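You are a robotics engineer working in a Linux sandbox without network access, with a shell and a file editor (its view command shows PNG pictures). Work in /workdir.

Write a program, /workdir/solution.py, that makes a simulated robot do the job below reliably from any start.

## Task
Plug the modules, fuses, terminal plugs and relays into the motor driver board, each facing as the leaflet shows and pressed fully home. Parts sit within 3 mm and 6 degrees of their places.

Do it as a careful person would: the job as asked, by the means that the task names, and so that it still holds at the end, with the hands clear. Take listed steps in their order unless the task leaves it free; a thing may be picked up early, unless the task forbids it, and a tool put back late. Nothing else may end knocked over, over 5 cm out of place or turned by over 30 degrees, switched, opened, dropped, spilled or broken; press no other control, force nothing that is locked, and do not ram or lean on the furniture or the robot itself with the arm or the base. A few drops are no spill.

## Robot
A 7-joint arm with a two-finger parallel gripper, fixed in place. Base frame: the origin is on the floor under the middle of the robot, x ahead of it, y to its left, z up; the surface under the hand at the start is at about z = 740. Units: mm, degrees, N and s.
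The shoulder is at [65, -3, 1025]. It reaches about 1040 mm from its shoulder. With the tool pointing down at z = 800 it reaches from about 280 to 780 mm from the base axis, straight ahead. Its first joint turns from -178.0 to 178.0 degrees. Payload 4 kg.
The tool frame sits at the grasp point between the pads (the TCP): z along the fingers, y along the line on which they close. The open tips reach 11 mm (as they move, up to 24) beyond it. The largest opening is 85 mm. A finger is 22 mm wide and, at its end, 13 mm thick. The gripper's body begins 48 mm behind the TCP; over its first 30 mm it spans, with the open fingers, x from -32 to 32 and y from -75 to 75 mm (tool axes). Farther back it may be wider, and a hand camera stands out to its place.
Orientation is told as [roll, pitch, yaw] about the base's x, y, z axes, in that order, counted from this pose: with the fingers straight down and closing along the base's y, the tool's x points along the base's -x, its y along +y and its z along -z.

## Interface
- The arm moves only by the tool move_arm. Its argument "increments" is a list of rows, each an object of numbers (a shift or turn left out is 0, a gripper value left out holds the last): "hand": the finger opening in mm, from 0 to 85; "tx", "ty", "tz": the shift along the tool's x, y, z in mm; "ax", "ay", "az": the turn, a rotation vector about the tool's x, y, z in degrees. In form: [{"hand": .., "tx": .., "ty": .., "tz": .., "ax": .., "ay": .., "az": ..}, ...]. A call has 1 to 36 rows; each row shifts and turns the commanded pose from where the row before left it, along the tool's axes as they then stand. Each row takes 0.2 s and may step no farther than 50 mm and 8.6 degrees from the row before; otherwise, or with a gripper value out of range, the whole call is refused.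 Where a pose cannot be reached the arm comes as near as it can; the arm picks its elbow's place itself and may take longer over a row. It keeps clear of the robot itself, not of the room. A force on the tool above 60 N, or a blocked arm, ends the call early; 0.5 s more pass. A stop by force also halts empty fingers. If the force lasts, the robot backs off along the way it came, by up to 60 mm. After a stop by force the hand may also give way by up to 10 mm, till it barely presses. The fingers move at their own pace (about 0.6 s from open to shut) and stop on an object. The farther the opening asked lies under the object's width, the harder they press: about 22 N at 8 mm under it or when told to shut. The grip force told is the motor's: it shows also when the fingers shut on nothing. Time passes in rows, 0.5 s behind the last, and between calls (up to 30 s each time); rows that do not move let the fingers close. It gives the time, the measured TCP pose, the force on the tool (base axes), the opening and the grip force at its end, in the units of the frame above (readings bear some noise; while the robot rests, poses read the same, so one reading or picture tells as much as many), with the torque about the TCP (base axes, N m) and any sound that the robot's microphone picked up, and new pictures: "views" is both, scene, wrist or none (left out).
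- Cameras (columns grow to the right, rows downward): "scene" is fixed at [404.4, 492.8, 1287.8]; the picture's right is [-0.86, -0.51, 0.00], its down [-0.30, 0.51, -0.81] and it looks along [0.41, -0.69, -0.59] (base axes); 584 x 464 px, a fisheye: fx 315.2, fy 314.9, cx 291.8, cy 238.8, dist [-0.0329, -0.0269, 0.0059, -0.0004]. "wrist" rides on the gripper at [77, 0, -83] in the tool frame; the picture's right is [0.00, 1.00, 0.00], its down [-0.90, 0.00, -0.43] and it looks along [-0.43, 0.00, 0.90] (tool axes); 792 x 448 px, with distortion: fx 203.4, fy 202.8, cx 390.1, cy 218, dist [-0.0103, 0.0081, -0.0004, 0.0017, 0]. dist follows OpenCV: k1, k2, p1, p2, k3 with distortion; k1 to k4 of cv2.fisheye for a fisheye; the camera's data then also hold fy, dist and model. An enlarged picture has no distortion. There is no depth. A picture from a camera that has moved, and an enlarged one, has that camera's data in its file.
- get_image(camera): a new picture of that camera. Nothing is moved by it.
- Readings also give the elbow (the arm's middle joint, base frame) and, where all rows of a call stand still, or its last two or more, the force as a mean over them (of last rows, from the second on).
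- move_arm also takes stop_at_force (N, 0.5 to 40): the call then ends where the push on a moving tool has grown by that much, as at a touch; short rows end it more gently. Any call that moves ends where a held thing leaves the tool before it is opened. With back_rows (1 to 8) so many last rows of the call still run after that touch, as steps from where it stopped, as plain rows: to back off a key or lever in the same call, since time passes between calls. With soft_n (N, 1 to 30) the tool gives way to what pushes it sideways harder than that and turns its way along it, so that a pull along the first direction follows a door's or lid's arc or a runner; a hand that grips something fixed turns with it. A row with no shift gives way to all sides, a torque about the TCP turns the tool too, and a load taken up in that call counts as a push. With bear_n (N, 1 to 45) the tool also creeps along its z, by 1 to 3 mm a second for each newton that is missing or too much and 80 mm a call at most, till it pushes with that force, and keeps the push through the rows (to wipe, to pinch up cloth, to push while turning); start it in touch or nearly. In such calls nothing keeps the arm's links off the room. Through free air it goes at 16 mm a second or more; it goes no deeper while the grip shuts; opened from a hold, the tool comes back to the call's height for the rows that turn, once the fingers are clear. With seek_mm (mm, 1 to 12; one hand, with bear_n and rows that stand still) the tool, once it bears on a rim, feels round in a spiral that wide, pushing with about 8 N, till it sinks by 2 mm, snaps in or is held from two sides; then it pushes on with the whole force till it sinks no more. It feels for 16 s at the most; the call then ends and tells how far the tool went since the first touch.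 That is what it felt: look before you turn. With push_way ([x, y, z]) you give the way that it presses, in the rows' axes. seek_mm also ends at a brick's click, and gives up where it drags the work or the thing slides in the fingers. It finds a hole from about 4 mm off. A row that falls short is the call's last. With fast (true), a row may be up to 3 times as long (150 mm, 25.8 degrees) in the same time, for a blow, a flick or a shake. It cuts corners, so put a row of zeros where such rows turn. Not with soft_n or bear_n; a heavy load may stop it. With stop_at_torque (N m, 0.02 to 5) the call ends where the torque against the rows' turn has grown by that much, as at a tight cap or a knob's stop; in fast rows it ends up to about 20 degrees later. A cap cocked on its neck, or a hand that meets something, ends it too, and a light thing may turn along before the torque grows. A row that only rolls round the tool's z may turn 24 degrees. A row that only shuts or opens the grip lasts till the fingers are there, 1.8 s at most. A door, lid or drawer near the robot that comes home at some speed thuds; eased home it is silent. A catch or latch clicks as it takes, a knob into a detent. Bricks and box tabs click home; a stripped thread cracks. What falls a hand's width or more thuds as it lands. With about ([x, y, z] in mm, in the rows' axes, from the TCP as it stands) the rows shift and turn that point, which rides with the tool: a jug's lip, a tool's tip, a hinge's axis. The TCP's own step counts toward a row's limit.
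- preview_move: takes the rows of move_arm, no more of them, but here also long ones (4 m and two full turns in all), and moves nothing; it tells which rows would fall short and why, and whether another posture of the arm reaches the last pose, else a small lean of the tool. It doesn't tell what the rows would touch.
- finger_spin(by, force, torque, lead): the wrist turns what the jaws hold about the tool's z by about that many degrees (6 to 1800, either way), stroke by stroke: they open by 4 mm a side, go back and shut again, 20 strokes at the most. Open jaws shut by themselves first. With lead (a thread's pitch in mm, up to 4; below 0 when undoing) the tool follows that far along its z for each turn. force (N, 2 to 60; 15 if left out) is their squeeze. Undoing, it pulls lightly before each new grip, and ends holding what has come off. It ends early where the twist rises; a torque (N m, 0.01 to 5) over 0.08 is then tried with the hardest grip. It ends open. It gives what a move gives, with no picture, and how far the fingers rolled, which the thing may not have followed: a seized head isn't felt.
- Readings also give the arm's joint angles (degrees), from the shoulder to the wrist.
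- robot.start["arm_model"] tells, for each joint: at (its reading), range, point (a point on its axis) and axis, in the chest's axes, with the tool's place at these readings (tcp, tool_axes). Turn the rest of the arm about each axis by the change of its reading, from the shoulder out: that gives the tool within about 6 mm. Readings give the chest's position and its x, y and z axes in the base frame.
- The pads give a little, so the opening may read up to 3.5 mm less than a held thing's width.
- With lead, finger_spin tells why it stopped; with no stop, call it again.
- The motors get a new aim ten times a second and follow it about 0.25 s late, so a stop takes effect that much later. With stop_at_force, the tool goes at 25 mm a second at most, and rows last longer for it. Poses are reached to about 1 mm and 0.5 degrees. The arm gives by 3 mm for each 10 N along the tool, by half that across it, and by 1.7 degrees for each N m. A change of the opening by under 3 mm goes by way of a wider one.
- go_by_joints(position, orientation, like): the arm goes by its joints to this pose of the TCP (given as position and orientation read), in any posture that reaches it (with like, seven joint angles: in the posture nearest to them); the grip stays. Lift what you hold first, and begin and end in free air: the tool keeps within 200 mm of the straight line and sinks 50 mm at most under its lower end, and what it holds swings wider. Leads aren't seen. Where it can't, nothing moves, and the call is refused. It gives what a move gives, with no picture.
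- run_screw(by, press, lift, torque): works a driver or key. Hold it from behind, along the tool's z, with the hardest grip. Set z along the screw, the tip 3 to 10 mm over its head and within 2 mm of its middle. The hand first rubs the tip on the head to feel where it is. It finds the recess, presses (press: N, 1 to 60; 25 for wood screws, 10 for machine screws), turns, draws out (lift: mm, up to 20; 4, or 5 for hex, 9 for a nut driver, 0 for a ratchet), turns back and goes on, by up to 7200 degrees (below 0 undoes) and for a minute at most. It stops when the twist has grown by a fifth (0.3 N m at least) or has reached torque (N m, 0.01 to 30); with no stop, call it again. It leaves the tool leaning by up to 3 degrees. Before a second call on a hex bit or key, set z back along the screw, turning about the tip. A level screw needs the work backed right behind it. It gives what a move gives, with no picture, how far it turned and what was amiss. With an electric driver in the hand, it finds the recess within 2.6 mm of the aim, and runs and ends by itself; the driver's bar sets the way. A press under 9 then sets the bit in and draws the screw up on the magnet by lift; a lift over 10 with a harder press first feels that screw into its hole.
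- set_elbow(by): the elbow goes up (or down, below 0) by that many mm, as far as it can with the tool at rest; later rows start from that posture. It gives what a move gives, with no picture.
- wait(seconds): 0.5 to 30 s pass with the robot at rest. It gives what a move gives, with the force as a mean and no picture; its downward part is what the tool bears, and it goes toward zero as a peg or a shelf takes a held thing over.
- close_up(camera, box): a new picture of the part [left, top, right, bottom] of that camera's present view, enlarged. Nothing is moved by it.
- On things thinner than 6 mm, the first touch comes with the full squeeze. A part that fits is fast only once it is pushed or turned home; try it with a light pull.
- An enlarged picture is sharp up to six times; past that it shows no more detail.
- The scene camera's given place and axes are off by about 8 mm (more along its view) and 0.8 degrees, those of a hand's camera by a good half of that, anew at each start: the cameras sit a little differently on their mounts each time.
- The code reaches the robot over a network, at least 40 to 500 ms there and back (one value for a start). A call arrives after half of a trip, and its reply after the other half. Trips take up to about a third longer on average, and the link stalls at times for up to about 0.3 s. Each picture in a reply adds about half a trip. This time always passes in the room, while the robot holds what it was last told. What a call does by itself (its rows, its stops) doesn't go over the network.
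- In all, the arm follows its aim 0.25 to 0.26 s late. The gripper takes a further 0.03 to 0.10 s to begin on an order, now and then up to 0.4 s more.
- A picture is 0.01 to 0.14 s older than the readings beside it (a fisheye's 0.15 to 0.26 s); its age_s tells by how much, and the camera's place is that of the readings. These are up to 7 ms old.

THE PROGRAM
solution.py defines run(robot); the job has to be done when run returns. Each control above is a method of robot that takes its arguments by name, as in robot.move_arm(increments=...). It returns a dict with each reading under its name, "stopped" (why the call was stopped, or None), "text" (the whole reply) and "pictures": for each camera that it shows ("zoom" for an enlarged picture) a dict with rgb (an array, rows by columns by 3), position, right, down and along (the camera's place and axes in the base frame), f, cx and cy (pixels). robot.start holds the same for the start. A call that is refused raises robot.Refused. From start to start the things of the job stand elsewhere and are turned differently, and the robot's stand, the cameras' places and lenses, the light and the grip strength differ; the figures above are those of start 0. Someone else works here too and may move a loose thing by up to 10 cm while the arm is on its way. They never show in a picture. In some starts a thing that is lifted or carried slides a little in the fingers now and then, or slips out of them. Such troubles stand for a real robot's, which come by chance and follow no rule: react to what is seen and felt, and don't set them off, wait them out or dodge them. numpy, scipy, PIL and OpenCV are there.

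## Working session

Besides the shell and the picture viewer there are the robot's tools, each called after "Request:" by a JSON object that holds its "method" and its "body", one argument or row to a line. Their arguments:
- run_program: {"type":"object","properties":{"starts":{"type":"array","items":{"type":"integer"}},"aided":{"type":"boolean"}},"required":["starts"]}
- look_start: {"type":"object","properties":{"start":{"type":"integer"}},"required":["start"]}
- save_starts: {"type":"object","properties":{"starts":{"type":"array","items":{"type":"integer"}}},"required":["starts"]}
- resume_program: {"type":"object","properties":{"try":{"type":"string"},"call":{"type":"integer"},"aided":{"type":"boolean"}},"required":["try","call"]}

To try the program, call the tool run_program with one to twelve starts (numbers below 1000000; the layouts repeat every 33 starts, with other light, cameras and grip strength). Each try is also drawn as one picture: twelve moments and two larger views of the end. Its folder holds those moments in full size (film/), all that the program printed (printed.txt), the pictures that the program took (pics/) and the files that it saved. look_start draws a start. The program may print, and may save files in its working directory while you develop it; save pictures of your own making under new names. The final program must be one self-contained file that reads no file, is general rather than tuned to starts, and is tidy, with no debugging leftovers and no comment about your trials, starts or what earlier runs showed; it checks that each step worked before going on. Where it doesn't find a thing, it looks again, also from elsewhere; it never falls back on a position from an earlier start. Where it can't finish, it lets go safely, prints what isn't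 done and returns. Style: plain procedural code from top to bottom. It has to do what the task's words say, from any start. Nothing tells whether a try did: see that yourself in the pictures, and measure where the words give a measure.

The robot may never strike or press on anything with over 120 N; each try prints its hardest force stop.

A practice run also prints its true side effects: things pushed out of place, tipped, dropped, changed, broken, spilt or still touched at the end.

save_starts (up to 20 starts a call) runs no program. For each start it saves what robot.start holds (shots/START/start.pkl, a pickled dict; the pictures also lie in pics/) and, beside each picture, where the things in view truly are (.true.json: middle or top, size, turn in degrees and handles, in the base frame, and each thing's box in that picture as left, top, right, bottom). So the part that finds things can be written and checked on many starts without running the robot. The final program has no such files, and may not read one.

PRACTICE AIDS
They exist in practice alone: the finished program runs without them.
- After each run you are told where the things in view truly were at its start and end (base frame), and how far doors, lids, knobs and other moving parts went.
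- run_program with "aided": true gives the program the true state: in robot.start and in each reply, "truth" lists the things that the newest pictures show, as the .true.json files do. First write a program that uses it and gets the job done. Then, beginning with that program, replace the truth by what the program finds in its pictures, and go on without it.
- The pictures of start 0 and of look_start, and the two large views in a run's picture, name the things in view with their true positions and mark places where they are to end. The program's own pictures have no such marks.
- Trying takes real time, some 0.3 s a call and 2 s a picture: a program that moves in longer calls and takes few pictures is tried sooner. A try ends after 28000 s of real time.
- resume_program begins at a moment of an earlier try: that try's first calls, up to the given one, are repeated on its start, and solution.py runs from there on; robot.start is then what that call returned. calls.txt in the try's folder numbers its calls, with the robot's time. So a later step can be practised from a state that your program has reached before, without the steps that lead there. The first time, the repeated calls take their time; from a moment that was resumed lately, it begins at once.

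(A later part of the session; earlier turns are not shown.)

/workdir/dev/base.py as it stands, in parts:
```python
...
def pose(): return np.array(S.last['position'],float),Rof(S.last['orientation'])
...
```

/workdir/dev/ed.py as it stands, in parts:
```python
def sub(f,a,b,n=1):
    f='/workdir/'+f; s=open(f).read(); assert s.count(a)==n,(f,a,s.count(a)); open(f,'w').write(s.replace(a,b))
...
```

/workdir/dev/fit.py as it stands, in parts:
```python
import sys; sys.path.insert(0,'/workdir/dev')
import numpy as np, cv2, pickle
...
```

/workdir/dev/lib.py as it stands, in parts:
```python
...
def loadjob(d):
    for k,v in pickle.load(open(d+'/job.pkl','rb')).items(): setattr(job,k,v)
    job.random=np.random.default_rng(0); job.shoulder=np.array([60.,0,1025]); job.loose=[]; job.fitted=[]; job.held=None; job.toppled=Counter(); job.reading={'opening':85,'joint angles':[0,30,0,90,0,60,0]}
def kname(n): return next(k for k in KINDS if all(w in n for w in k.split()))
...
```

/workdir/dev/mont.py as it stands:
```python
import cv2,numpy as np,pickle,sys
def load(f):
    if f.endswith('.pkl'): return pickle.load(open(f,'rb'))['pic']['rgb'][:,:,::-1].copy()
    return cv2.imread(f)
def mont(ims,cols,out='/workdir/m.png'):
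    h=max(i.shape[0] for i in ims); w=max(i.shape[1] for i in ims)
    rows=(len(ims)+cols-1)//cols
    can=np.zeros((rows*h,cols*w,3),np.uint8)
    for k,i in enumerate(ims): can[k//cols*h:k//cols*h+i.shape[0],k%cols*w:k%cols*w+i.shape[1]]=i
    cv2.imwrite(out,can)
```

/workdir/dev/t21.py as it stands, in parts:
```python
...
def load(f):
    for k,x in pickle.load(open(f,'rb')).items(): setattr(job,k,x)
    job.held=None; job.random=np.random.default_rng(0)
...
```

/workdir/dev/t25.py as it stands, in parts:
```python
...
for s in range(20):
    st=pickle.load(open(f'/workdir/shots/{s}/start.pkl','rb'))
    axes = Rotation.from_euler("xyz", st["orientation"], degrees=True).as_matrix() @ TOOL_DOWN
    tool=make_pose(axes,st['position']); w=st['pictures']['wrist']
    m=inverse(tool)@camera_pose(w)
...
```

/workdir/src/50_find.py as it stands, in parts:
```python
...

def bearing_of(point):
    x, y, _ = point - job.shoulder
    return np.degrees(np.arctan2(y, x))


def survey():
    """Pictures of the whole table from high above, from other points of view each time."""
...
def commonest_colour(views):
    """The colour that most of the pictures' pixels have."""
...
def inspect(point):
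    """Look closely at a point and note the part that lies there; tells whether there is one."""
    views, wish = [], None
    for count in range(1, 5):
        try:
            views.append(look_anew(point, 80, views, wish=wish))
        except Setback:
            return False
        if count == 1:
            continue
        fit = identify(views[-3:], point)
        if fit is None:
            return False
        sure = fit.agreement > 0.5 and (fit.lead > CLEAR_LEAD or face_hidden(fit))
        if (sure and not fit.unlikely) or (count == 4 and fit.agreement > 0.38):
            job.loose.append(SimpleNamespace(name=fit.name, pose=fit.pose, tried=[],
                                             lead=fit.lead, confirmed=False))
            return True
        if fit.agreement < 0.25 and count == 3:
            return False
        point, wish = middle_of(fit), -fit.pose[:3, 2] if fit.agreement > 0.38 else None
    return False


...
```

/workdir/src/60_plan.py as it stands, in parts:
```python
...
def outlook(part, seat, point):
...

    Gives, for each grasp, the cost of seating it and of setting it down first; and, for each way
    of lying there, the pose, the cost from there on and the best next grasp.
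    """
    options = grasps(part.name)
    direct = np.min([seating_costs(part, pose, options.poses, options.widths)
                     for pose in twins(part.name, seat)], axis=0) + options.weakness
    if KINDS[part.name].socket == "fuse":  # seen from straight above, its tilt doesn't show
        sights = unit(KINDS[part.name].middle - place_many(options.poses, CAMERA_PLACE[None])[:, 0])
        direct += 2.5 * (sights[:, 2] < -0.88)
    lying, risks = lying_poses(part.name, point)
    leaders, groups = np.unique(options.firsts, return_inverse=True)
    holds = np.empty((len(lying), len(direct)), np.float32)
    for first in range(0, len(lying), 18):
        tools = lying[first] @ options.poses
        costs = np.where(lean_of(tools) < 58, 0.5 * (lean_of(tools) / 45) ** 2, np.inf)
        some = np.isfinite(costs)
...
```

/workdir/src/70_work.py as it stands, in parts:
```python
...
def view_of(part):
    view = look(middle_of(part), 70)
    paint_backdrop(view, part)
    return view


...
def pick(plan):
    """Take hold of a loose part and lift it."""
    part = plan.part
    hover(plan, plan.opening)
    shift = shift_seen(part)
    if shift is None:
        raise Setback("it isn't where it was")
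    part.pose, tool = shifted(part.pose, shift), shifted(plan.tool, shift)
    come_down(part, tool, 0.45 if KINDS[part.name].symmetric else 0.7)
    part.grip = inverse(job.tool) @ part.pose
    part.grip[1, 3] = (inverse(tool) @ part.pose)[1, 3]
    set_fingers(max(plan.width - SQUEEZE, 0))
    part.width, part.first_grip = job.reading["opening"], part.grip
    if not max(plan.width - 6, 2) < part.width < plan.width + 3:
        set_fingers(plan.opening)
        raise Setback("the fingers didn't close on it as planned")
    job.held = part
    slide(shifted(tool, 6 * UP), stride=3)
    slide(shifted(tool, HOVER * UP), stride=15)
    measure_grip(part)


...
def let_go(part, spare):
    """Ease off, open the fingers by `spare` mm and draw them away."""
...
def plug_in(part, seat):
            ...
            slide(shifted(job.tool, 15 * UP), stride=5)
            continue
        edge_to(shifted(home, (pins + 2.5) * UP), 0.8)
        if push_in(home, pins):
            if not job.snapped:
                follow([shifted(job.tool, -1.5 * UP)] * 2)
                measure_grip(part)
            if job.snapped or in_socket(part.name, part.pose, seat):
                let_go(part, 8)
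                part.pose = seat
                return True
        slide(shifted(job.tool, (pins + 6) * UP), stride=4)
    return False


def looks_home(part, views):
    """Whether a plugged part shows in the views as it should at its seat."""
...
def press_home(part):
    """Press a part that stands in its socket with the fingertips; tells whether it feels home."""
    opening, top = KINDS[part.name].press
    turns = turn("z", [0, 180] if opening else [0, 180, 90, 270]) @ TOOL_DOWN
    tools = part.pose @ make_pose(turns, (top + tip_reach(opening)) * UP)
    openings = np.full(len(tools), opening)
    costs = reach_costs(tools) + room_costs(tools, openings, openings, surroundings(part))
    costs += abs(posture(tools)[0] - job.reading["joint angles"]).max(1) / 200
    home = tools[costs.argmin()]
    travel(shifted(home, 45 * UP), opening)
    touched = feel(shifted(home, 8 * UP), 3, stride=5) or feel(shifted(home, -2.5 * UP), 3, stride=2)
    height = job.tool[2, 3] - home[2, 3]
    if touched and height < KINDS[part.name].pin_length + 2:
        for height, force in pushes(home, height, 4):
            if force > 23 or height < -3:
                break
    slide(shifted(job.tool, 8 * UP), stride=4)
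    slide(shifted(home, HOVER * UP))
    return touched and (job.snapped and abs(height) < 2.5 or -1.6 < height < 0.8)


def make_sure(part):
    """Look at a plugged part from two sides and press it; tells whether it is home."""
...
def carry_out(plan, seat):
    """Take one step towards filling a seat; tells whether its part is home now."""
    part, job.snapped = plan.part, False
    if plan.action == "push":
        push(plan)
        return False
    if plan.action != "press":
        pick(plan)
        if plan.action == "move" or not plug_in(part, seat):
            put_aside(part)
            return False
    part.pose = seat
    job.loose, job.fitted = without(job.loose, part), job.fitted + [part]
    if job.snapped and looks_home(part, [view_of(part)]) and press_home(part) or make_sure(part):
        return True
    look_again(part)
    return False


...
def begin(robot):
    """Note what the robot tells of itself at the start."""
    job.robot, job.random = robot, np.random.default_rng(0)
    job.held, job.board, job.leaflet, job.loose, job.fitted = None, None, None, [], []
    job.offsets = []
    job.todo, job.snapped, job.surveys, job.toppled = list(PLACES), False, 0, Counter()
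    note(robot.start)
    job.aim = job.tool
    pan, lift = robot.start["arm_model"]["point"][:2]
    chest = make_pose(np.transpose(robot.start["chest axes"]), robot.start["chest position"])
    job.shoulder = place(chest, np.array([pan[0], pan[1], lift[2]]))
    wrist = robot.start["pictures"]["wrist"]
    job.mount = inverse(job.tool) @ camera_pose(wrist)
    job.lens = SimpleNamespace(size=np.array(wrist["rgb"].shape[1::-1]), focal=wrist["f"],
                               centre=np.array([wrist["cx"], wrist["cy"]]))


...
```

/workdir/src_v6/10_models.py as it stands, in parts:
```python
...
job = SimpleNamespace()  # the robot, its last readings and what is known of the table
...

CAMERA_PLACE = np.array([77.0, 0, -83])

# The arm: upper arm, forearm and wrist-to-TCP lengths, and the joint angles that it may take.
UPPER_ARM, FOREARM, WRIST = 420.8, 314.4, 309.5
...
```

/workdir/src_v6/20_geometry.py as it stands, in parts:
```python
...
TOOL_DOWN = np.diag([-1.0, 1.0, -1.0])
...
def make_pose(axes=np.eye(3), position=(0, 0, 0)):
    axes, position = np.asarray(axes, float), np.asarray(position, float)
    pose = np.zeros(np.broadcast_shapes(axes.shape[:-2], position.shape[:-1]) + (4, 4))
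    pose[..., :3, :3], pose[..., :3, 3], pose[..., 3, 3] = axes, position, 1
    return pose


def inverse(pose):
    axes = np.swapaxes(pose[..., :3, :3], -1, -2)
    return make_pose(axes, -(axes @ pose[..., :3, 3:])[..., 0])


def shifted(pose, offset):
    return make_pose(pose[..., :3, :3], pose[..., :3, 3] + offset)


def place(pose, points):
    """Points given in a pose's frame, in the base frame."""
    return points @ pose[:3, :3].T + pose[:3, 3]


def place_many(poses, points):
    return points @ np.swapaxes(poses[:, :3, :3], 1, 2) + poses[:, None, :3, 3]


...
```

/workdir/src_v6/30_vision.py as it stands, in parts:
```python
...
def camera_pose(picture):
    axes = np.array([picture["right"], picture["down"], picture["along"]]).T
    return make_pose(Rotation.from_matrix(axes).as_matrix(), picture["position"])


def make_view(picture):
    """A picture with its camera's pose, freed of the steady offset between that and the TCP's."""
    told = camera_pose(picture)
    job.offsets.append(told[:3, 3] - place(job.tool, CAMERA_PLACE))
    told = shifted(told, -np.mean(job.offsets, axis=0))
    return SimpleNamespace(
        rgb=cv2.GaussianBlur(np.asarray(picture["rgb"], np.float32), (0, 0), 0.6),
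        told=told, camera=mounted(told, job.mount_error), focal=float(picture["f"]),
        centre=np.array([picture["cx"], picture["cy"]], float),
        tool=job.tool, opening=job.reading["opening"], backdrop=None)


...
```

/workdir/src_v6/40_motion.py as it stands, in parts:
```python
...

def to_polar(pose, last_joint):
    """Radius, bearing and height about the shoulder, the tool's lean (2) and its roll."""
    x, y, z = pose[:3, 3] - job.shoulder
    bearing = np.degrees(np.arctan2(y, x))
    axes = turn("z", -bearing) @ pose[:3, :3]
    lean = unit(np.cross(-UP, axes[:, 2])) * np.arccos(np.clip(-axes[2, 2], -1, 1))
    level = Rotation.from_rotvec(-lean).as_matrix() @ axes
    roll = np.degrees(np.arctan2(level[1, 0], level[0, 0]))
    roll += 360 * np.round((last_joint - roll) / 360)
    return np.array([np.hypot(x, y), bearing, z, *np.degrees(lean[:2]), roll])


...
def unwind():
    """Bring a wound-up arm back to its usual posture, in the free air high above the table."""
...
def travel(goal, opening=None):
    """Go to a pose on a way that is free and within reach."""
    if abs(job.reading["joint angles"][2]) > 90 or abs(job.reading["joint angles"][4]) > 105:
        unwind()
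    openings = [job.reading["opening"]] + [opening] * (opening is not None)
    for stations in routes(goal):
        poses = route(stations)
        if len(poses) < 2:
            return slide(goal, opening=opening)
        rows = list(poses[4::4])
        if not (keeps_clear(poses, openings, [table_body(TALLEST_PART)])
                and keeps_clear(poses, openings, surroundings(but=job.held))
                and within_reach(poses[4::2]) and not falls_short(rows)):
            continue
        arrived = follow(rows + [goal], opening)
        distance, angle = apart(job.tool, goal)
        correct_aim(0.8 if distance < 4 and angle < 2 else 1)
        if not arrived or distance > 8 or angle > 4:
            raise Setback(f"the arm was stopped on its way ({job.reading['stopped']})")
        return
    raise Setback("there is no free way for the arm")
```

```bash
cd /workdir; export OMP_NUM_THREADS=1; cat > /tmp/e3.py <<'E'
import sys; sys.path.insert(0,'/workdir/dev')
from ed import *
sub('src/30_vision.py','''    """A picture with its camera's pose, freed of the steady offset between that and the TCP's."""
    told = camera_pose(picture)
    job.offsets.append(told[:3, 3] - place(job.tool, CAMERA_PLACE))
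    told = shifted(told, -np.mean(job.offsets, axis=0))
''','''    """A picture with its camera's pose; the camera's place is reckoned from the tool's."""
    told = make_pose(camera_pose(picture)[:3, :3], place(job.tool, job.mount[:3, 3]))
''')
sub('src/10_models.py','''CAMERA_PLACE = np.array([77.0, 0, -83])

''','')
sub('src/60_plan.py',"place_many(options.poses, CAMERA_PLACE[None])[:, 0])","(options.poses @ job.mount)[:, :3, 3])")
sub('src/70_work.py',"    job.offsets = []\n","")
sub('src/70_work.py','''            if force > 23 or height < -3:
                break
''','''            if force > 23 or height < -3:
                break
        part.snapped |= job.snapped
''')
sub('src/70_work.py',"return touched and (job.snapped and abs(height) < 2.5 or -1.6 < height < 0.8)","return touched and -2.4 < height < (2 if part.snapped else 0.8)")
sub('src/70_work.py','''                let_go(part, 8)
                part.pose = seat
''','''                part.snapped = job.snapped
                let_go(part, 8)
''')
sub('src/70_work.py','''    part, job.snapped = plan.part, False
''','''    part = plan.part
''')
sub('src/70_work.py',"    if job.snapped and looks_home(part, [view_of(part)]) and press_home(part) or make_sure(part):\n","    if part.snapped and looks_home(part, [view_of(part)]) and press_home(part) or make_sure(part):\n")
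sub('src/50_find.py',"lead=fit.lead, confirmed=False))","lead=fit.lead, confirmed=False, snapped=False))")
E
python3 /tmp/e3.py; grep -n "CAMERA_PLACE\|offsets" src/* dev/*.py | cut -c1-120; cat dev/q3.py dev/q4.py dev/q5.py dev/errs.py
```

```text
src/30_vision.py:275:    """Match a part's visible edges in a view: their points, normals, pixel offsets and weights."""
src/30_vision.py:312:    offsets, merit = best_peaks(slope, np.minimum(contrast, 0.4) * nearness / (1 + np.exp(-step / 2
src/30_vision.py:316:    return points[keep], normals[keep], offsets + rounded[keep], weights
src/30_vision.py:328:        rows, offsets, weights = [], [], []
src/30_vision.py:335:            offsets.append(offset)
src/30_vision.py:337:        rows, offsets, weights = np.vstack(rows), np.concatenate(offsets), np.concatenate(weights)
src/30_vision.py:342:            trust = 0.2 * weights / (1 + ((offsets - rows @ twist) / tolerance) ** 2)
src/30_vision.py:344:                                    rows.T @ (trust * offsets) + stiffness @ pull)
src/30_vision.py:346:        agreement = np.mean((abs(offsets - rows @ twist) < 1.2) & (weights > 0.1))
src/30_vision.py:384:    points, normals, offsets, weights = find_edges(name, pose, view, 3)
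src/30_vision.py:385:    agree = (abs(offsets) < 1.2) & (weights > 0.1)
src/30_vision.py:386:    pixels = (project(view, points) + offsets[:, None] * normals)[agree]
src/50_find.py:156:    offsets, merit = best_peaks(lines[:, 3:-3], lines[:, 3:-3] - (lines[:, 6:] + lines[:, :-6]) / 2)
src/50_find.py:158:    return points[clear], (pixels + offsets[:, None] * normals)[clear], normals[clear]
src/60_plan.py:14:    tips, offsets = (values.ravel() for values in np.meshgrid(
src/60_plan.py:18:               & (abs(sides - offsets[:, None]) < FINGER_WIDTH / 2)).astype(float)
src/60_plan.py:23:    off_pad = abs(centres @ aside - offsets)
src/60_plan.py:25:    return tips, offsets, weakness
src/60_plan.py:40:            tips, offsets, weakness = pad_fits(face, along, aside)
src/60_plan.py:41:            points = (np.outer(tips - tip_reach(width), along) + np.outer(offsets, aside)
src/60_plan.py:200:    offsets, levels = job.random.uniform(-9, 9, count), place(part.pose, kind.hull)[:, 2]
src/60_plan.py:201:    points = middle_of(part) + offsets[:, None] * frames[:, :, 1]
src/60_plan.py:205:    doubts = np.where(bites > 2.5, 5 / np.maximum(bites, 2) + (offsets / 4) ** 2, np.inf)
dev/t25.py:9:    f=sorted(glob.glob(f'/workdir/runs/{r}/v*.pkl')); v=pickle.load(open(f[-1],'rb')); o=np.array(v.job['of
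dev/t26.py:4:    o=np.array(vs[-1].job['offsets']); R=np.array([v.tool[:3,:3] for v in vs])
from lib import *
# in-hand views: expected (cyan) and what the current measure_grip gives (red)
def remeasure(run,n):
    import lib
    v=loadstate(run,n); p=job.held; paint_backdrop(v,p); g=p.first_grip; lib.view_of=lambda part:v
    f=measure_grip(p); return v,p,g,f
if __name__=='__main__':
  ims=[]
  for a in sys.argv[1:]:
    run,n=a.split(':'); v,p,g,f=remeasure(run,int(n))
    raw=overlay(v,p.name,f.pose,up=2,size=(390,300),col=(0,0,255))
    im=overlay(v,p.name,job.tool@g,up=2); im=overlay(v,p.name,f.pose,up=2,size=(390,300),col=(0,0,255),im=im)
    d=difference(g,p.grip,KINDS[p.name].middle)
    cv2.putText(im,'%s a%.2f r%s'%(a[4:],f.agreement,np.degrees(d[:3]).round()),(2,14),0,.5,(255,255,255),1); ims.append(im)
  while len(ims)%4: ims.append(0*ims[0])
  cv2.imwrite('/workdir/m.png',np.vstack([np.hstack(ims[i:i+4]) for i in range(0,len(ims),4)]))
from lib import *
import lib,re
# replay all in-hand measurements of runs, hold by hold
out=[]
only=sys.argv[2] if len(sys.argv)>2 else ''
for d in sorted(glob.glob('/workdir/runs/'+sys.argv[1]+'*')):
    run=d.split('/')[-1]; first=None
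    for l in open(d+'/log.txt'):
        if 'plan_' in l: first=None
        if 'push_in ->' in l and first is not None: out.append(dict(run=run,push=l.split('->')[1].strip()[:45]))
        m=re.search(r'measure_grip -> (.*) v(\d+) (.*)',l)
        if not m or not re.search(only,m[1]): continue
        v=loadstate(run,int(m[2])); p=job.held
        if p is None: continue
        paint_backdrop(v,p); lib.view_of=lambda part:v
        if first is None: g0=first=p.first_grip; new=True
        else: new=False
        p.first_grip=first; f=measure_grip(p); dd=difference(g0,p.grip,KINDS[p.name].middle)
        out.append(dict(run=run,n=int(m[2]),name=p.name,new=new,d=dd,slid=p.first_grip is not first,agree=f.agreement,lead=f.lead,old=m[3],grip=p.grip,g0=g0)); first=p.first_grip
pickle.dump(out,open('/tmp/q4_%s.pkl'%sys.argv[1][:3],'wb'))
import pickle,numpy as np,sys,re
np.set_printoptions(precision=1,suppress=True)
out=[o for r in sys.argv[1].split(',') for o in pickle.load(open('/tmp/q4_%s.pkl'%r,'rb'))]
holds=[]
for o in out:
    if o.get('new'): holds.append([])
    holds[-1].append(o)
for h in holds:
    ms=[o for o in h if 'n' in o]
    if not re.search(sys.argv[2],h[0]['name']): continue
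    if max(abs(np.degrees(o['d'][:3])).max() for o in ms)>4.5 or max(abs(o['d'][3:]).max() for o in ms)>1.6 or any('False' in o.get('push','') for o in h):
        print(h[0]['run'][2:].replace('_start','/'),h[0]['name'].split()[-1][:4],' | '.join('v%d r%s t%s a%.2f'%(o['n'],np.degrees(o['d'][:3]).round().astype(int),o['d'][3:],o['agree']) if 'n' in o else 'PUSH '+o['push'].split('|')[0].replace('snap','').replace('off','') for o in h).replace('  ',' '))
print(len(holds))
import sys,re,glob,numpy as np
from collections import defaultdict
np.set_printoptions(precision=2,suppress=True)
D=defaultdict(list)
for f in sorted(sum((glob.glob('/workdir/runs/%s*/log.txt'%r) for r in sys.argv[1].split(',')),[])):
    for l in open(f):
        m=re.search(r'(measure_grip ->|FOUND) (\w+ ?\w*?) .*TRUE d\[(.*)\] tilt (\S+) yaw (\S+)',l)
        if m:
            k=(m[1][:5],'fuse' if 'fuse' in l else m[2].split()[0]); e=np.r_[np.array(m[3].split(),float),float(m[4]),float(m[5])]; D[k].append(e)
            if len(sys.argv)>2 and (abs(e[:3]).max()>2 or abs(e[3])>5): print(f.split('/')[-2][4:],re.sub(' +',' ',l.strip())[:175].replace('measure_grip -> ',''))
for k in sorted(D): A=np.array(D[k]); print(k,len(A),'rms',np.sqrt((A[:,:4]**2).mean(0)),'max',abs(A[:,:4]).max(0))
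```

Request:
{"method": "save_starts", "body": {
  "starts": [33,34,35,36,37,38,39,40,41,42,43,44,45,46,47,48,49,50,51,52]
}}

```text
shots/33: start.pkl, pics/000_scene.true.json, pics/000_wrist.true.json
shots/34: start.pkl, pics/000_scene.true.json, pics/000_wrist.true.json
shots/35: start.pkl, pics/000_scene.true.json, pics/000_wrist.true.json
shots/36: start.pkl, pics/000_scene.true.json, pics/000_wrist.true.json
shots/37: start.pkl, pics/000_scene.true.json, pics/000_wrist.true.json
shots/38: start.pkl, pics/000_scene.true.json, pics/000_wrist.true.json
shots/39: start.pkl, pics/000_scene.true.json, pics/000_wrist.true.json
shots/40: start.pkl, pics/000_scene.true.json, pics/000_wrist.true.json
shots/41: start.pkl, pics/000_scene.true.json, pics/000_wrist.true.json
shots/42: start.pkl, pics/000_scene.true.json, pics/000_wrist.true.json
shots/43: start.pkl, pics/000_scene.true.json, pics/000_wrist.true.json
shots/44: start.pkl, pics/000_scene.true.json, pics/000_wrist.true.json
shots/45: start.pkl, pics/000_scene.true.json, pics/000_wrist.true.json
shots/46: start.pkl, pics/000_scene.true.json, pics/000_wrist.true.json
shots/47: start.pkl, pics/000_scene.true.json, pics/000_wrist.true.json
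shots/48: start.pkl, pics/000_scene.true.json, pics/000_wrist.true.json
shots/49: start.pkl, pics/000_scene.true.json, pics/000_wrist.true.json
shots/50: start.pkl, pics/000_scene.true.json, pics/000_wrist.true.json
shots/51: start.pkl, pics/000_scene.true.json, pics/000_wrist.true.json
shots/52: start.pkl, pics/000_scene.true.json, pics/000_wrist.true.json
```

Request:
{"method": "save_starts", "body": {
  "starts": [66,67,68,69,70,71,72,73,74,75,76,77,78,79,80,81,82,83,84,85]
}}

```text
shots/66: start.pkl, pics/000_scene.true.json, pics/000_wrist.true.json
shots/67: start.pkl, pics/000_scene.true.json, pics/000_wrist.true.json
shots/68: start.pkl, pics/000_scene.true.json, pics/000_wrist.true.json
shots/69: start.pkl, pics/000_scene.true.json, pics/000_wrist.true.json
shots/70: start.pkl, pics/000_scene.true.json, pics/000_wrist.true.json
shots/71: start.pkl, pics/000_scene.true.json, pics/000_wrist.true.json
shots/72: start.pkl, pics/000_scene.true.json, pics/000_wrist.true.json
shots/73: start.pkl, pics/000_scene.true.json, pics/000_wrist.true.json
shots/74: start.pkl, pics/000_scene.true.json, pics/000_wrist.true.json
shots/75: start.pkl, pics/000_scene.true.json, pics/000_wrist.true.json
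shots/76: start.pkl, pics/000_scene.true.json, pics/000_wrist.true.json
shots/77: start.pkl, pics/000_scene.true.json, pics/000_wrist.true.json
shots/78: start.pkl, pics/000_scene.true.json, pics/000_wrist.true.json
shots/79: start.pkl, pics/000_scene.true.json, pics/000_wrist.true.json
shots/80: start.pkl, pics/000_scene.true.json, pics/000_wrist.true.json
shots/81: start.pkl, pics/000_scene.true.json, pics/000_wrist.true.json
shots/82: start.pkl, pics/000_scene.true.json, pics/000_wrist.true.json
shots/83: start.pkl, pics/000_scene.true.json, pics/000_wrist.true.json
shots/84: start.pkl, pics/000_scene.true.json, pics/000_wrist.true.json
shots/85: start.pkl, pics/000_scene.true.json, pics/000_wrist.true.json
```

```bash
cd /workdir/dev; export OMP_NUM_THREADS=1; cat > t28.py <<'E'
from lib import *
ims=[]
for s in list(range(20))+list(range(33,53))+list(range(66,86)):
    st=pickle.load(open(f'/workdir/shots/{s}/start.pkl','rb'))
    axes = Rotation.from_euler("xyz", st["orientation"], degrees=True).as_matrix() @ TOOL_DOWN
    tool=make_pose(axes,st['position']); w=st['pictures']['wrist']
    m=inverse(tool)@camera_pose(w); rgb=w['rgb'].astype(np.float32)
    c=commonest_colour([SimpleNamespace(rgb=rgb)])
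    g=rgb.mean(2); hp=g-cv2.GaussianBlur(g,(0,0),1.5); 
    print(s,s%33,m[:3,3].round(1),'f %.1f'%w['f'],'table',c,'noise %.2f sharp %.1f sat %.3f'%(np.median(abs(hp))*1.48,np.percentile(abs(hp),99.5)/c.mean()*100,(rgb.max(2)>250).mean()),np.round(st['joint angles']).astype(int))
    if s>=33:
        im=cv2.resize(w['rgb'][:,:,::-1],(264,150),interpolation=cv2.INTER_AREA); cv2.putText(im,str(s),(2,14),0,.5,(0,255,255),1); ims.append(im)
cv2.imwrite('/workdir/m.png',np.vstack([np.hstack(ims[i:i+5]) for i in range(0,40,5)]))
E
python3 t28.py
```

```text
0 0 [ 76.8  -0.8 -82.3] f 203.4 table [106.  89.  71.] noise 0.89 sharp 29.2 sat 0.000 [ 57  18  -3  92   1  70 120]
1 1 [ 77.4  -0.4 -82.5] f 203.4 table [115. 101.  86.] noise 0.97 sharp 23.2 sat 0.000 [ 58  16  -4  83   1  81 118]
2 2 [ 77.5  -0.6 -82.5] f 203.4 table [156. 138. 110.] noise 0.79 sharp 14.6 sat 0.000 [ 29  23 -14  84   6  74 136]
3 3 [ 76.7   0.7 -82.5] f 203.4 table [169. 145. 114.] noise 0.90 sharp 18.9 sat 0.000 [-32  25 -65  89  23  80 145]
4 4 [ 76.6  -0.6 -82.4] f 203.4 table [147. 125.  91.] noise 0.90 sharp 30.5 sat 0.000 [ -9  35 -47  82  26  75 141]
5 5 [ 77.5   0.2 -82.2] f 203.4 table [156. 137. 104.] noise 0.85 sharp 19.0 sat 0.000 [  6  17 -30  85   9  80 143]
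6 6 [ 77.2   0.9 -82.1] f 203.4 table [100.  90.  75.] noise 0.94 sharp 29.6 sat 0.000 [ 75  18   0  95   0  67 105]
7 7 [ 76.8   0.7 -82.2] f 203.4 table [95. 87. 74.] noise 0.83 sharp 26.4 sat 0.000 [ 45  16   0  93   0  71 134]
8 8 [ 77.6  -0.2 -82.2] f 203.4 table [95. 80. 66.] noise 0.82 sharp 17.1 sat 0.000 [ 58  16  -2  85   1  78 120]
9 9 [ 77.7   0.1 -82.1] f 203.4 table [175. 155. 118.] noise 0.96 sharp 18.3 sat 0.009 [-28  35 -52  80  28  79 156]
10 10 [ 77.2  -0.1 -82.5] f 203.4 table [118. 110.  94.] noise 1.03 sharp 30.7 sat 0.000 [ 73  16   0  94   0  70 107]
11 11 [ 76.6  -0.8 -82.3] f 203.4 table [117. 111.  99.] noise 0.82 sharp 27.9 sat 0.000 [-32  30 -72  78  29  91 143]
12 12 [ 76.9  -0.5 -82.2] f 203.4 table [148. 124.  89.] noise 0.88 sharp 14.3 sat 0.000 [ -10   28   34   79  -16   77 -136]
13 13 [ 76.6  -0.5 -82.1] f 203.4 table [142. 123.  91.] noise 0.85 sharp 29.8 sat 0.000 [  12   22   32   84  -12   77 -160]
14 14 [ 76.7  -0.7 -82. ] f 203.4 table [151. 132. 101.] noise 0.81 sharp 21.8 sat 0.000 [-33  26 -62  81  23  86 152]
15 15 [ 76.8   0.4 -82.6] f 203.4 table [178. 158. 119.] noise 0.82 sharp 16.5 sat 0.000 [-39  26 -64  92  24  77 152]
16 16 [ 77.4  -0.5 -82.5] f 203.4 table [149. 125.  93.] noise 0.89 sharp 22.5 sat 0.000 [-29  35 -52  79  27  79 156]
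17 17 [ 76.7  -0.7 -82.7] f 203.4 table [158. 139. 106.] noise 0.88 sharp 29.7 sat 0.000 [   6   25   43   88  -17   74 -141]
18 18 [ 76.9   0.1 -80. ] f 203.4 table [111. 100.  87.] noise 0.83 sharp 15.0 sat 0.000 [-45  38 -91  84  38  96 138]
19 19 [ 77.   -0.6 -82.1] f 203.4 table [101.  90.  77.] noise 0.87 sharp 31.7 sat 0.000 [ -44   18    2   81    0   81 -134]
33 0 [ 76.6   0.6 -82.3] f 203.4 table [91. 81. 65.] noise 0.80 sharp 23.6 sat 0.000 [  -3   14   33   88   -8   80 -144]
34 1 [ 76.5  -0.2 -82.1] f 203.4 table [96. 90. 77.] noise 0.94 sharp 32.3 sat 0.000 [ 71  19  -1  86   0  75 107]
35 2 [ 76.5   0.7 -82.4] f 203.4 table [117. 107.  88.] noise 0.90 sharp 20.1 sat 0.000 [ 14  15 -26  84   7  82 139]
36 3 [ 77.4   0.4 -82.2] f 203.4 table [114. 101.  88.] noise 0.82 sharp 19.4 sat 0.000 [ 30  19  -9  76   3  85 141]
37 4 [ 77.2   0.  -82.4] f 203.4 table [123. 109.  92.] noise 0.89 sharp 26.4 sat 0.000 [   2   28   39   80  -18   78 -142]
38 5 [ 77.4  -0.7 -82.4] f 203.4 table [177. 155. 117.] noise 0.83 sharp 14.7 sat 0.001 [123 -44  79  90  44  98 139]
39 6 [ 77.  -1. -82.] f 203.4 table [99. 91. 76.] noise 0.81 sharp 22.5 sat 0.000 [ 31   9 -12  90   2  81 137]
40 7 [ 77.4   0.7 -82.3] f 203.4 table [126. 110.  83.] noise 0.84 sharp 26.1 sat 0.000 [   6   32   42   80  -21   76 -143]
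41 8 [ 77.6   0.5 -82.1] f 203.4 table [153. 134. 102.] noise 0.79 sharp 16.5 sat 0.000 [ 20  28 -20  79  10  75 140]
42 9 [ 77.5   0.1 -82.2] f 203.4 table [143. 125.  93.] noise 0.83 sharp 27.4 sat 0.000 [119 -43  80  90  43  97 144]
43 10 [ 77.3   0.  -82.7] f 203.4 table [100.  87.  71.] noise 0.80 sharp 18.3 sat 0.000 [ 46  23  -7  85   3  72 126]
44 11 [ 76.8  -0.4 -82.6] f 203.4 table [145. 138. 122.] noise 1.06 sharp 32.0 sat 0.058 [ 22  26 -18  71   8  84 141]
45 12 [ 76.3   0.6 -82.4] f 203.4 table [131. 116.  91.] noise 0.78 sharp 16.9 sat 0.000 [-10  30 -47  83  22  76 142]
46 13 [ 77.3  -0.5 -82.4] f 203.4 table [104.  93.  82.] noise 0.95 sharp 40.9 sat 0.000 [ 51  15  -2  83   0  82 127]
47 14 [ 77.2  -0.4 -82.6] f 203.4 table [141. 121.  87.] noise 0.80 sharp 22.7 sat 0.000 [-26  35 -53  80  28  79 153]
48 15 [ 77.3  -0.2 -82.4] f 203.4 table [171. 151. 120.] noise 0.90 sharp 27.9 sat 0.000 [-41  26 -65  93  24  77 153]
49 16 [ 77.6  -0.8 -82.3] f 203.4 table [151. 129.  96.] noise 0.80 sharp 17.1 sat 0.000 [-12  28 -48  92  21  70 140]
50 17 [ 77.3  -0.4 -82.3] f 203.4 table [134. 119. 101.] noise 0.85 sharp 17.9 sat 0.000 [  -2   28   40   76  -18   82 -139]
51 18 [ 77.3   0.2 -82.7] f 203.4 table [169. 147. 110.] noise 0.83 sharp 27.8 sat 0.000 [  0  32 -40  80  20  75 140]
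52 19 [ 77.   -0.5 -82.6] f 203.4 table [111.  97.  80.] noise 0.83 sharp 22.6 sat 0.000 [  -5   19   42   79  -13   87 -134]
66 0 [ 76.2  -0.4 -82.6] f 203.4 table [142. 119.  89.] noise 0.83 sharp 24.6 sat 0.000 [  33   45   83   81  -44   92 -135]
67 1 [ 77.   -0.6 -82.4] f 203.4 table [135. 116.  91.] noise 0.85 sharp 15.1 sat 0.000 [  13   30   42   82  -20   76 -150]
68 2 [ 76.2  -0.1 -82.3] f 203.4 table [152. 139. 107.] noise 0.85 sharp 26.9 sat 0.000 [-32  25 -70  82  24  88 143]
69 3 [ 77.5   0.4 -82.6] f 203.4 table [142. 135. 105.] noise 0.82 sharp 22.4 sat 0.000 [  -1   12   18   85   -4   83 -162]
70 4 [ 76.7  -0.6 -82.6] f 203.4 table [126. 120. 106.] noise 0.88 sharp 27.6 sat 0.000 [  19   29   44   81  -20   78 -154]
71 5 [ 77.7   0.2 -82.5] f 203.4 table [181. 154. 116.] noise 0.84 sharp 21.7 sat 0.001 [-22  37 -55  82  30  77 145]
72 6 [ 76.1  -0.3 -82.5] f 203.4 table [122. 109.  94.] noise 0.87 sharp 21.9 sat 0.000 [   2   29   41   82  -19   76 -140]
73 7 [ 76.5  -0.3 -82.8] f 203.4 table [162. 141. 105.] noise 0.82 sharp 21.9 sat 0.000 [  -1   13   29   85   -6   84 -150]
74 8 [ 77.4  -0.3 -82.2] f 203.4 table [108.  96.  78.] noise 0.90 sharp 29.9 sat 0.000 [ 52  18  -1  95   0  67 127]
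75 9 [ 76.2   0.2 -82.2] f 203.4 table [139. 115.  85.] noise 0.80 sharp 21.7 sat 0.000 [ 31  27 -11  74   5  80 138]
76 10 [ 77.3  -0.1 -82.2] f 203.4 table [107.  97.  81.] noise 0.96 sharp 32.7 sat 0.000 [ 76   6   0  92   0  82 104]
77 11 [ 76.5   0.7 -82.3] f 203.4 table [110.   97.   82.5] noise 0.91 sharp 36.2 sat 0.000 [ 42  19  -3  87   1  74 134]
78 12 [ 76.4  -0.6 -82.1] f 203.4 table [94. 88. 76.] noise 0.85 sharp 24.5 sat 0.000 [ 64  18  -1  89   0  73 116]
79 13 [ 76.    0.2 -82.3] f 203.4 table [148. 126.  96.] noise 0.80 sharp 21.6 sat 0.000 [ -5  18 -37  92  11  74 146]
80 14 [ 76.4  -0.8 -82.1] f 203.4 table [102.  93.  78.] noise 0.88 sharp 31.0 sat 0.000 [ 43  17  -3  94   1  68 134]
81 15 [ 77.6   0.1 -82.4] f 203.4 table [150. 129.  97.] noise 0.87 sharp 29.2 sat 0.000 [-30  35 -53  80  28  78 157]
82 16 [ 77.6  -0.1 -82.1] f 203.4 table [102.  91.  76.] noise 0.88 sharp 30.8 sat 0.000 [ 50  17  -2  92   1  71 128]
83 17 [ 77.    0.7 -82.2] f 203.4 table [147. 128.  94.] noise 0.83 sharp 25.6 sat 0.000 [-22  36 -55  81  30  78 146]
84 18 [ 77.6   0.5 -82.2] f 203.4 table [98. 87. 72.] noise 0.83 sharp 22.3 sat 0.000 [-18  19 -54  87  15  82 143]
85 19 [ 77.7  -0.4 -82.4] f 203.4 table [110.  98.  82.] noise 0.91 sharp 24.6 sat 0.000 [ -50   15    0   85    0   79 -129]
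```

View /workdir/m.png

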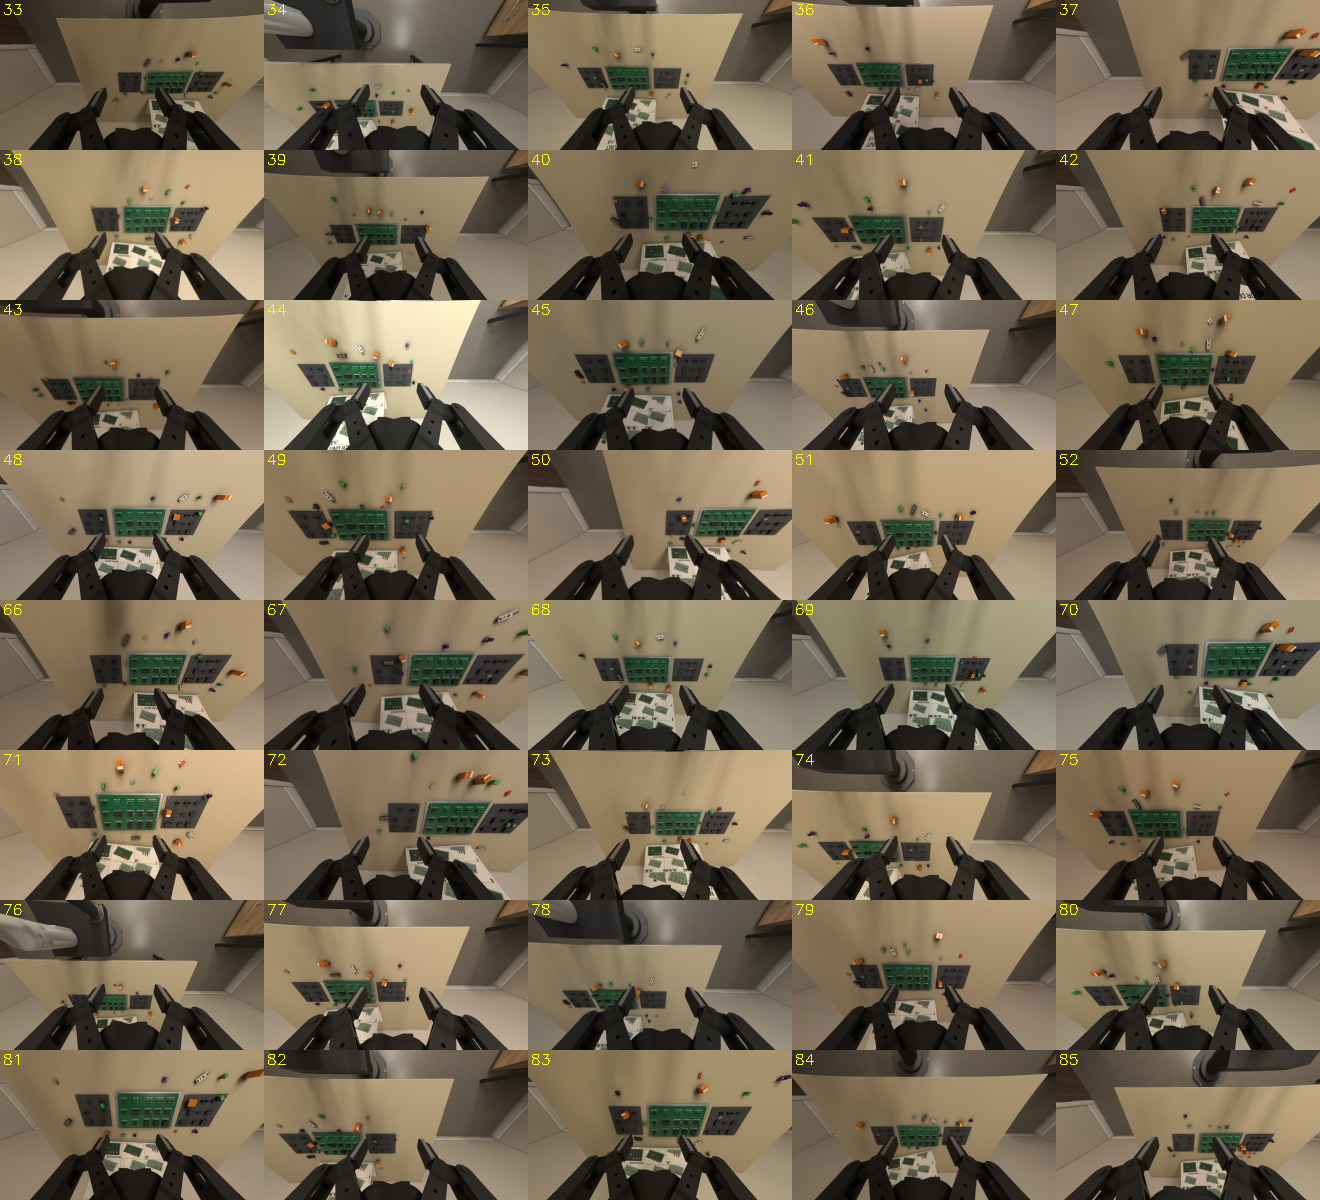

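```bash
cd /workdir; export OMP_NUM_THREADS=1; cat > /tmp/e4.py <<'E'
import sys; sys.path.insert(0,'/workdir/dev')
from ed import *
sub('src/40_motion.py','''    if abs(job.reading["joint angles"][2]) > 90 or abs(job.reading["joint angles"][4]) > 105:
        unwind()
''','''    pan, _, arm_roll, _, forearm_roll, _, _ = job.reading["joint angles"]
    if abs(pan - bearing_of(job.tool[:3, 3])) > 90 or abs(arm_roll) > 90 or abs(forearm_roll) > 105:
        unwind()
''')
b='''def bearing_of(point):
    x, y, _ = point - job.shoulder
    return np.degrees(np.arctan2(y, x))


'''
sub('src/50_find.py',b,'')
sub('src/40_motion.py','def to_polar(',b+'def to_polar(')
sub('src/40_motion.py','''    bearing = np.degrees(np.arctan2(y, x))
''','''    bearing = bearing_of(pose[:3, 3])
''')
E
python3 /tmp/e4.py; rm -f runs/0[01]*/v*.pkl runs/02[0-4]*/v*.pkl; dev/build.sh dev/trace.py
```

```text
built 2514
```

Request:
{"method": "run_program", "body": {
  "starts": [38,44,69,43],
  "aided": true
}}

```text
start 38: the program ran to its end; ended at 1459 s after 816 calls; force stops 0; side effects: none; picture: runs/034_start38/film.png
truly, at the start (base frame, mm): plug-in relay middle [734.0, 366.0, 761.0], turned -161.0 degrees; plug-in relay middle [552.0, 252.0, 765.0], turned -92.0 degrees; plug-in relay middle [377.0, 45.0, 761.0], turned -87.0 degrees; stepper driver middle [483.0, 416.0, 755.0], turned 125.0 degrees; stepper driver middle [713.0, 228.0, 751.0], turned 22.0 degrees; stepper driver middle [532.0, -104.0, 751.0], turned -90.0 degrees; wide terminal plug middle [392.0, 178.0, 750.0], turned 146.0 degrees; wide terminal plug middle [438.0, -33.0, 750.0], turned 171.0 degrees; wide terminal plug middle [688.0, -131.0, 750.0], turned -146.0 degrees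; display module middle [712.0, 114.0, 749.0], turned -92.0 degrees; processor module middle [692.0, 428.0, 747.0], turned -131.0 degrees; narrow terminal plug middle [448.0, 280.0, 750.0], turned -59.0 degrees; red blade fuse middle [364.0, 276.0, 742.0], turned 138.0 degrees; brown blade fuse middle [476.0, -260.0, 745.0], turned -25.0 degrees; grey blade fuse middle [421.0, 90.0, 742.0], turned 120.0 degrees
truly, at the end (base frame, mm): plug-in relay middle [621.0, 80.0, 780.0], turned -90.0 degrees; plug-in relay middle [621.0, 130.0, 780.0], turned -90.0 degrees; plug-in relay middle [621.0, 180.0, 780.0], turned -90.0 degrees; stepper driver middle [561.0, 80.0, 767.0], turned -89.0 degrees; stepper driver middle [561.0, 130.0, 767.0], turned -90.0 degrees; stepper driver middle [561.0, 180.0, 767.0], turned -90.0 degrees; wide terminal plug middle [505.0, 130.0, 766.0], turned -90.0 degrees; wide terminal plug middle [505.0, 180.0, 766.0], turned -90.0 degrees; wide terminal plug middle [505.0, 80.0, 767.0], turned -91.0 degrees; display module middle [621.0, 20.0, 765.0], turned -90.0 degrees; processor module middle [561.0, 20.0, 763.0], turned -90.0 degrees; narrow terminal plug middle [505.0, 20.0, 766.0], turned -89.0 degrees; red blade fuse middle [507.0, -40.0, 767.0], turned -90.0 degrees; brown blade fuse middle [561.0, -40.0, 767.0], turned -90.0 degrees; grey blade fuse middle [621.0, -40.0, 767.0], turned 90.0 degrees; leaflet middle [866.0, 30.0, 873.0], turned -97.0 degrees
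All parts are home.

start 44: the program ran to its end; ended at 1807 s after 1031 calls; force stops 0; side effects: none; picture: runs/034_start44/film.png
truly, at the start (base frame, mm): plug-in relay middle [521.0, 255.0, 761.0], turned -23.0 degrees; plug-in relay middle [473.0, 172.0, 761.0], turned -120.0 degrees; plug-in relay middle [406.0, -52.0, 761.0], turned 161.0 degrees; stepper driver middle [662.0, 408.0, 751.0], turned -30.0 degrees; stepper driver middle [421.0, 344.0, 751.0], turned -148.0 degrees; stepper driver middle [719.0, -254.0, 747.0], turned 77.0 degrees; wide terminal plug middle [725.0, 85.0, 750.0], turned 93.0 degrees; wide terminal plug middle [866.0, -273.0, 750.0], turned 119.0 degrees; wide terminal plug middle [726.0, -125.0, 750.0], turned 89.0 degrees; display module middle [477.0, -30.0, 749.0], turned 93.0 degrees; processor module middle [443.0, 84.0, 747.0], turned 23.0 degrees; narrow terminal plug middle [516.0, 379.0, 745.0], turned 12.0 degrees; red blade fuse middle [581.0, 370.0, 746.0], turned 89.0 degrees; brown blade fuse middle [459.0, -300.0, 742.0], turned 83.0 degrees; grey blade fuse middle [659.0, 172.0, 751.0], turned 165.0 degrees
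truly, at the end (base frame, mm): plug-in relay middle [671.0, 80.0, 780.0], turned -91.0 degrees; plug-in relay middle [671.0, 30.0, 780.0], turned -90.0 degrees; plug-in relay middle [671.0, 130.0, 780.0], turned -90.0 degrees; stepper driver middle [611.0, 80.0, 767.0], turned -90.0 degrees; stepper driver middle [611.0, 30.0, 767.0], turned -90.0 degrees; stepper driver middle [611.0, 130.0, 767.0], turned -90.0 degrees; wide terminal plug middle [555.0, 30.0, 767.0], turned -89.0 degrees; wide terminal plug middle [555.0, 80.0, 767.0], turned -90.0 degrees; wide terminal plug middle [555.0, 130.0, 766.0], turned -89.0 degrees; display module middle [671.0, -30.0, 765.0], turned -90.0 degrees; processor module middle [611.0, -31.0, 763.0], turned -90.0 degrees; narrow terminal plug middle [555.0, -30.0, 766.0], turned -90.0 degrees; red blade fuse middle [557.0, -90.0, 767.0], turned -90.0 degrees; brown blade fuse middle [611.0, -90.0, 767.0], turned 90.0 degrees; grey blade fuse middle [671.0, -90.0, 767.0], turned 90.0 degrees; leaflet middle [865.0, -3.0, 873.0], turned -85.0 degrees
MOTOR 2: it slipped out of the fingers
All parts are home.

start 69: the program ran to its end; ended at 1476 s after 841 calls; force stops 0; side effects: none; picture: runs/034_start69/film.png
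truly, at the start (base frame, mm): plug-in relay middle [725.0, 377.0, 761.0], turned -113.0 degrees; plug-in relay middle [590.0, 247.0, 758.0], turned 90.0 degrees; plug-in relay middle [349.0, -297.0, 761.0], turned -78.0 degrees; stepper driver middle [603.0, 339.0, 755.0], turned -114.0 degrees; stepper driver middle [381.0, -64.0, 751.0], turned 130.0 degrees; stepper driver middle [411.0, -285.0, 751.0], turned -88.0 degrees; wide terminal plug middle [591.0, 294.0, 754.0], turned -158.0 degrees; wide terminal plug middle [677.0, -68.0, 750.0], turned -139.0 degrees; wide terminal plug middle [683.0, 13.0, 750.0], turned 14.0 degrees; display module middle [729.0, -336.0, 749.0], turned -169.0 degrees; processor module middle [680.0, 221.0, 747.0], turned -40.0 degrees; narrow terminal plug middle [504.0, 153.0, 754.0], turned -111.0 degrees; red blade fuse middle [473.0, 236.0, 744.0], turned 92.0 degrees; brown blade fuse middle [644.0, -185.0, 745.0], turned -93.0 degrees; grey blade fuse middle [684.0, 152.0, 742.0], turned -120.0 degrees
truly, at the end (base frame, mm): plug-in relay middle [621.0, 30.0, 780.0], turned -90.0 degrees; plug-in relay middle [621.0, -20.0, 780.0], turned -90.0 degrees; plug-in relay middle [621.0, 80.0, 780.0], turned -89.0 degrees; stepper driver middle [561.0, 30.0, 767.0], turned -90.0 degrees; stepper driver middle [561.0, 80.0, 767.0], turned -90.0 degrees; stepper driver middle [561.0, -20.0, 767.0], turned -90.0 degrees; wide terminal plug middle [505.0, -20.0, 767.0], turned -90.0 degrees; wide terminal plug middle [505.0, 80.0, 766.0], turned -90.0 degrees; wide terminal plug middle [505.0, 30.0, 767.0], turned -90.0 degrees; display module middle [621.0, -80.0, 765.0], turned -90.0 degrees; processor module middle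 [561.0, -80.0, 763.0], turned -90.0 degrees; narrow terminal plug middle [505.0, -80.0, 766.0], turned -90.0 degrees; red blade fuse middle [507.0, -140.0, 767.0], turned -90.0 degrees; brown blade fuse middle [561.0, -140.0, 767.0], turned 90.0 degrees; grey blade fuse middle [621.0, -140.0, 768.0], turned 90.0 degrees; leaflet middle [840.0, 22.0, 873.0], turned -93.0 degrees
All parts are home.

start 43: the program ran to its end; ended at 1791 s after 905 calls; force stops 0; side effects: none; picture: runs/034_start43/film.png
truly, at the start (base frame, mm): plug-in relay middle [381.0, 282.0, 761.0], turned 102.0 degrees; plug-in relay middle [695.0, 549.0, 761.0], turned 26.0 degrees; plug-in relay middle [698.0, 32.0, 761.0], turned -74.0 degrees; stepper driver middle [480.0, 477.0, 755.0], turned 46.0 degrees; stepper driver middle [452.0, 408.0, 751.0], turned 95.0 degrees; stepper driver middle [785.0, -45.0, 751.0], turned 178.0 degrees; wide terminal plug middle [433.0, 567.0, 750.0], turned -19.0 degrees; wide terminal plug middle [601.0, -234.0, 750.0], turned 137.0 degrees; wide terminal plug middle [554.0, -237.0, 750.0], turned -1.0 degrees; display module middle [679.0, -64.0, 749.0], turned -90.0 degrees; processor module middle [648.0, 347.0, 750.0], turned 144.0 degrees; narrow terminal plug middle [692.0, 203.0, 750.0], turned -88.0 degrees; red blade fuse middle [378.0, 231.0, 742.0], turned 168.0 degrees; brown blade fuse middle [485.0, -135.0, 746.0], turned -100.0 degrees; grey blade fuse middle [698.0, 277.0, 742.0], turned -13.0 degrees
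truly, at the end (base frame, mm): plug-in relay middle [621.0, 280.0, 780.0], turned -90.0 degrees; plug-in relay middle [621.0, 180.0, 780.0], turned -90.0 degrees; plug-in relay middle [621.0, 230.0, 780.0], turned -91.0 degrees; stepper driver middle [561.0, 180.0, 767.0], turned -90.0 degrees; stepper driver middle [561.0, 230.0, 767.0], turned -90.0 degrees; stepper driver middle [561.0, 280.0, 767.0], turned -90.0 degrees; wide terminal plug middle [505.0, 230.0, 766.0], turned -90.0 degrees; wide terminal plug middle [505.0, 180.0, 767.0], turned -90.0 degrees; wide terminal plug middle [505.0, 280.0, 767.0], turned -91.0 degrees; display module middle [621.0, 120.0, 765.0], turned -90.0 degrees; processor module middle [561.0, 120.0, 763.0], turned -90.0 degrees; narrow terminal plug middle [505.0, 120.0, 766.0], turned -90.0 degrees; red blade fuse middle [507.0, 60.0, 767.0], turned -90.0 degrees; brown blade fuse middle [561.0, 60.0, 767.0], turned -90.0 degrees; grey blade fuse middle [621.0, 60.0, 767.0], turned 90.0 degrees; leaflet middle [867.0, 219.0, 873.0], turned -84.0 degrees
All parts are home.
```

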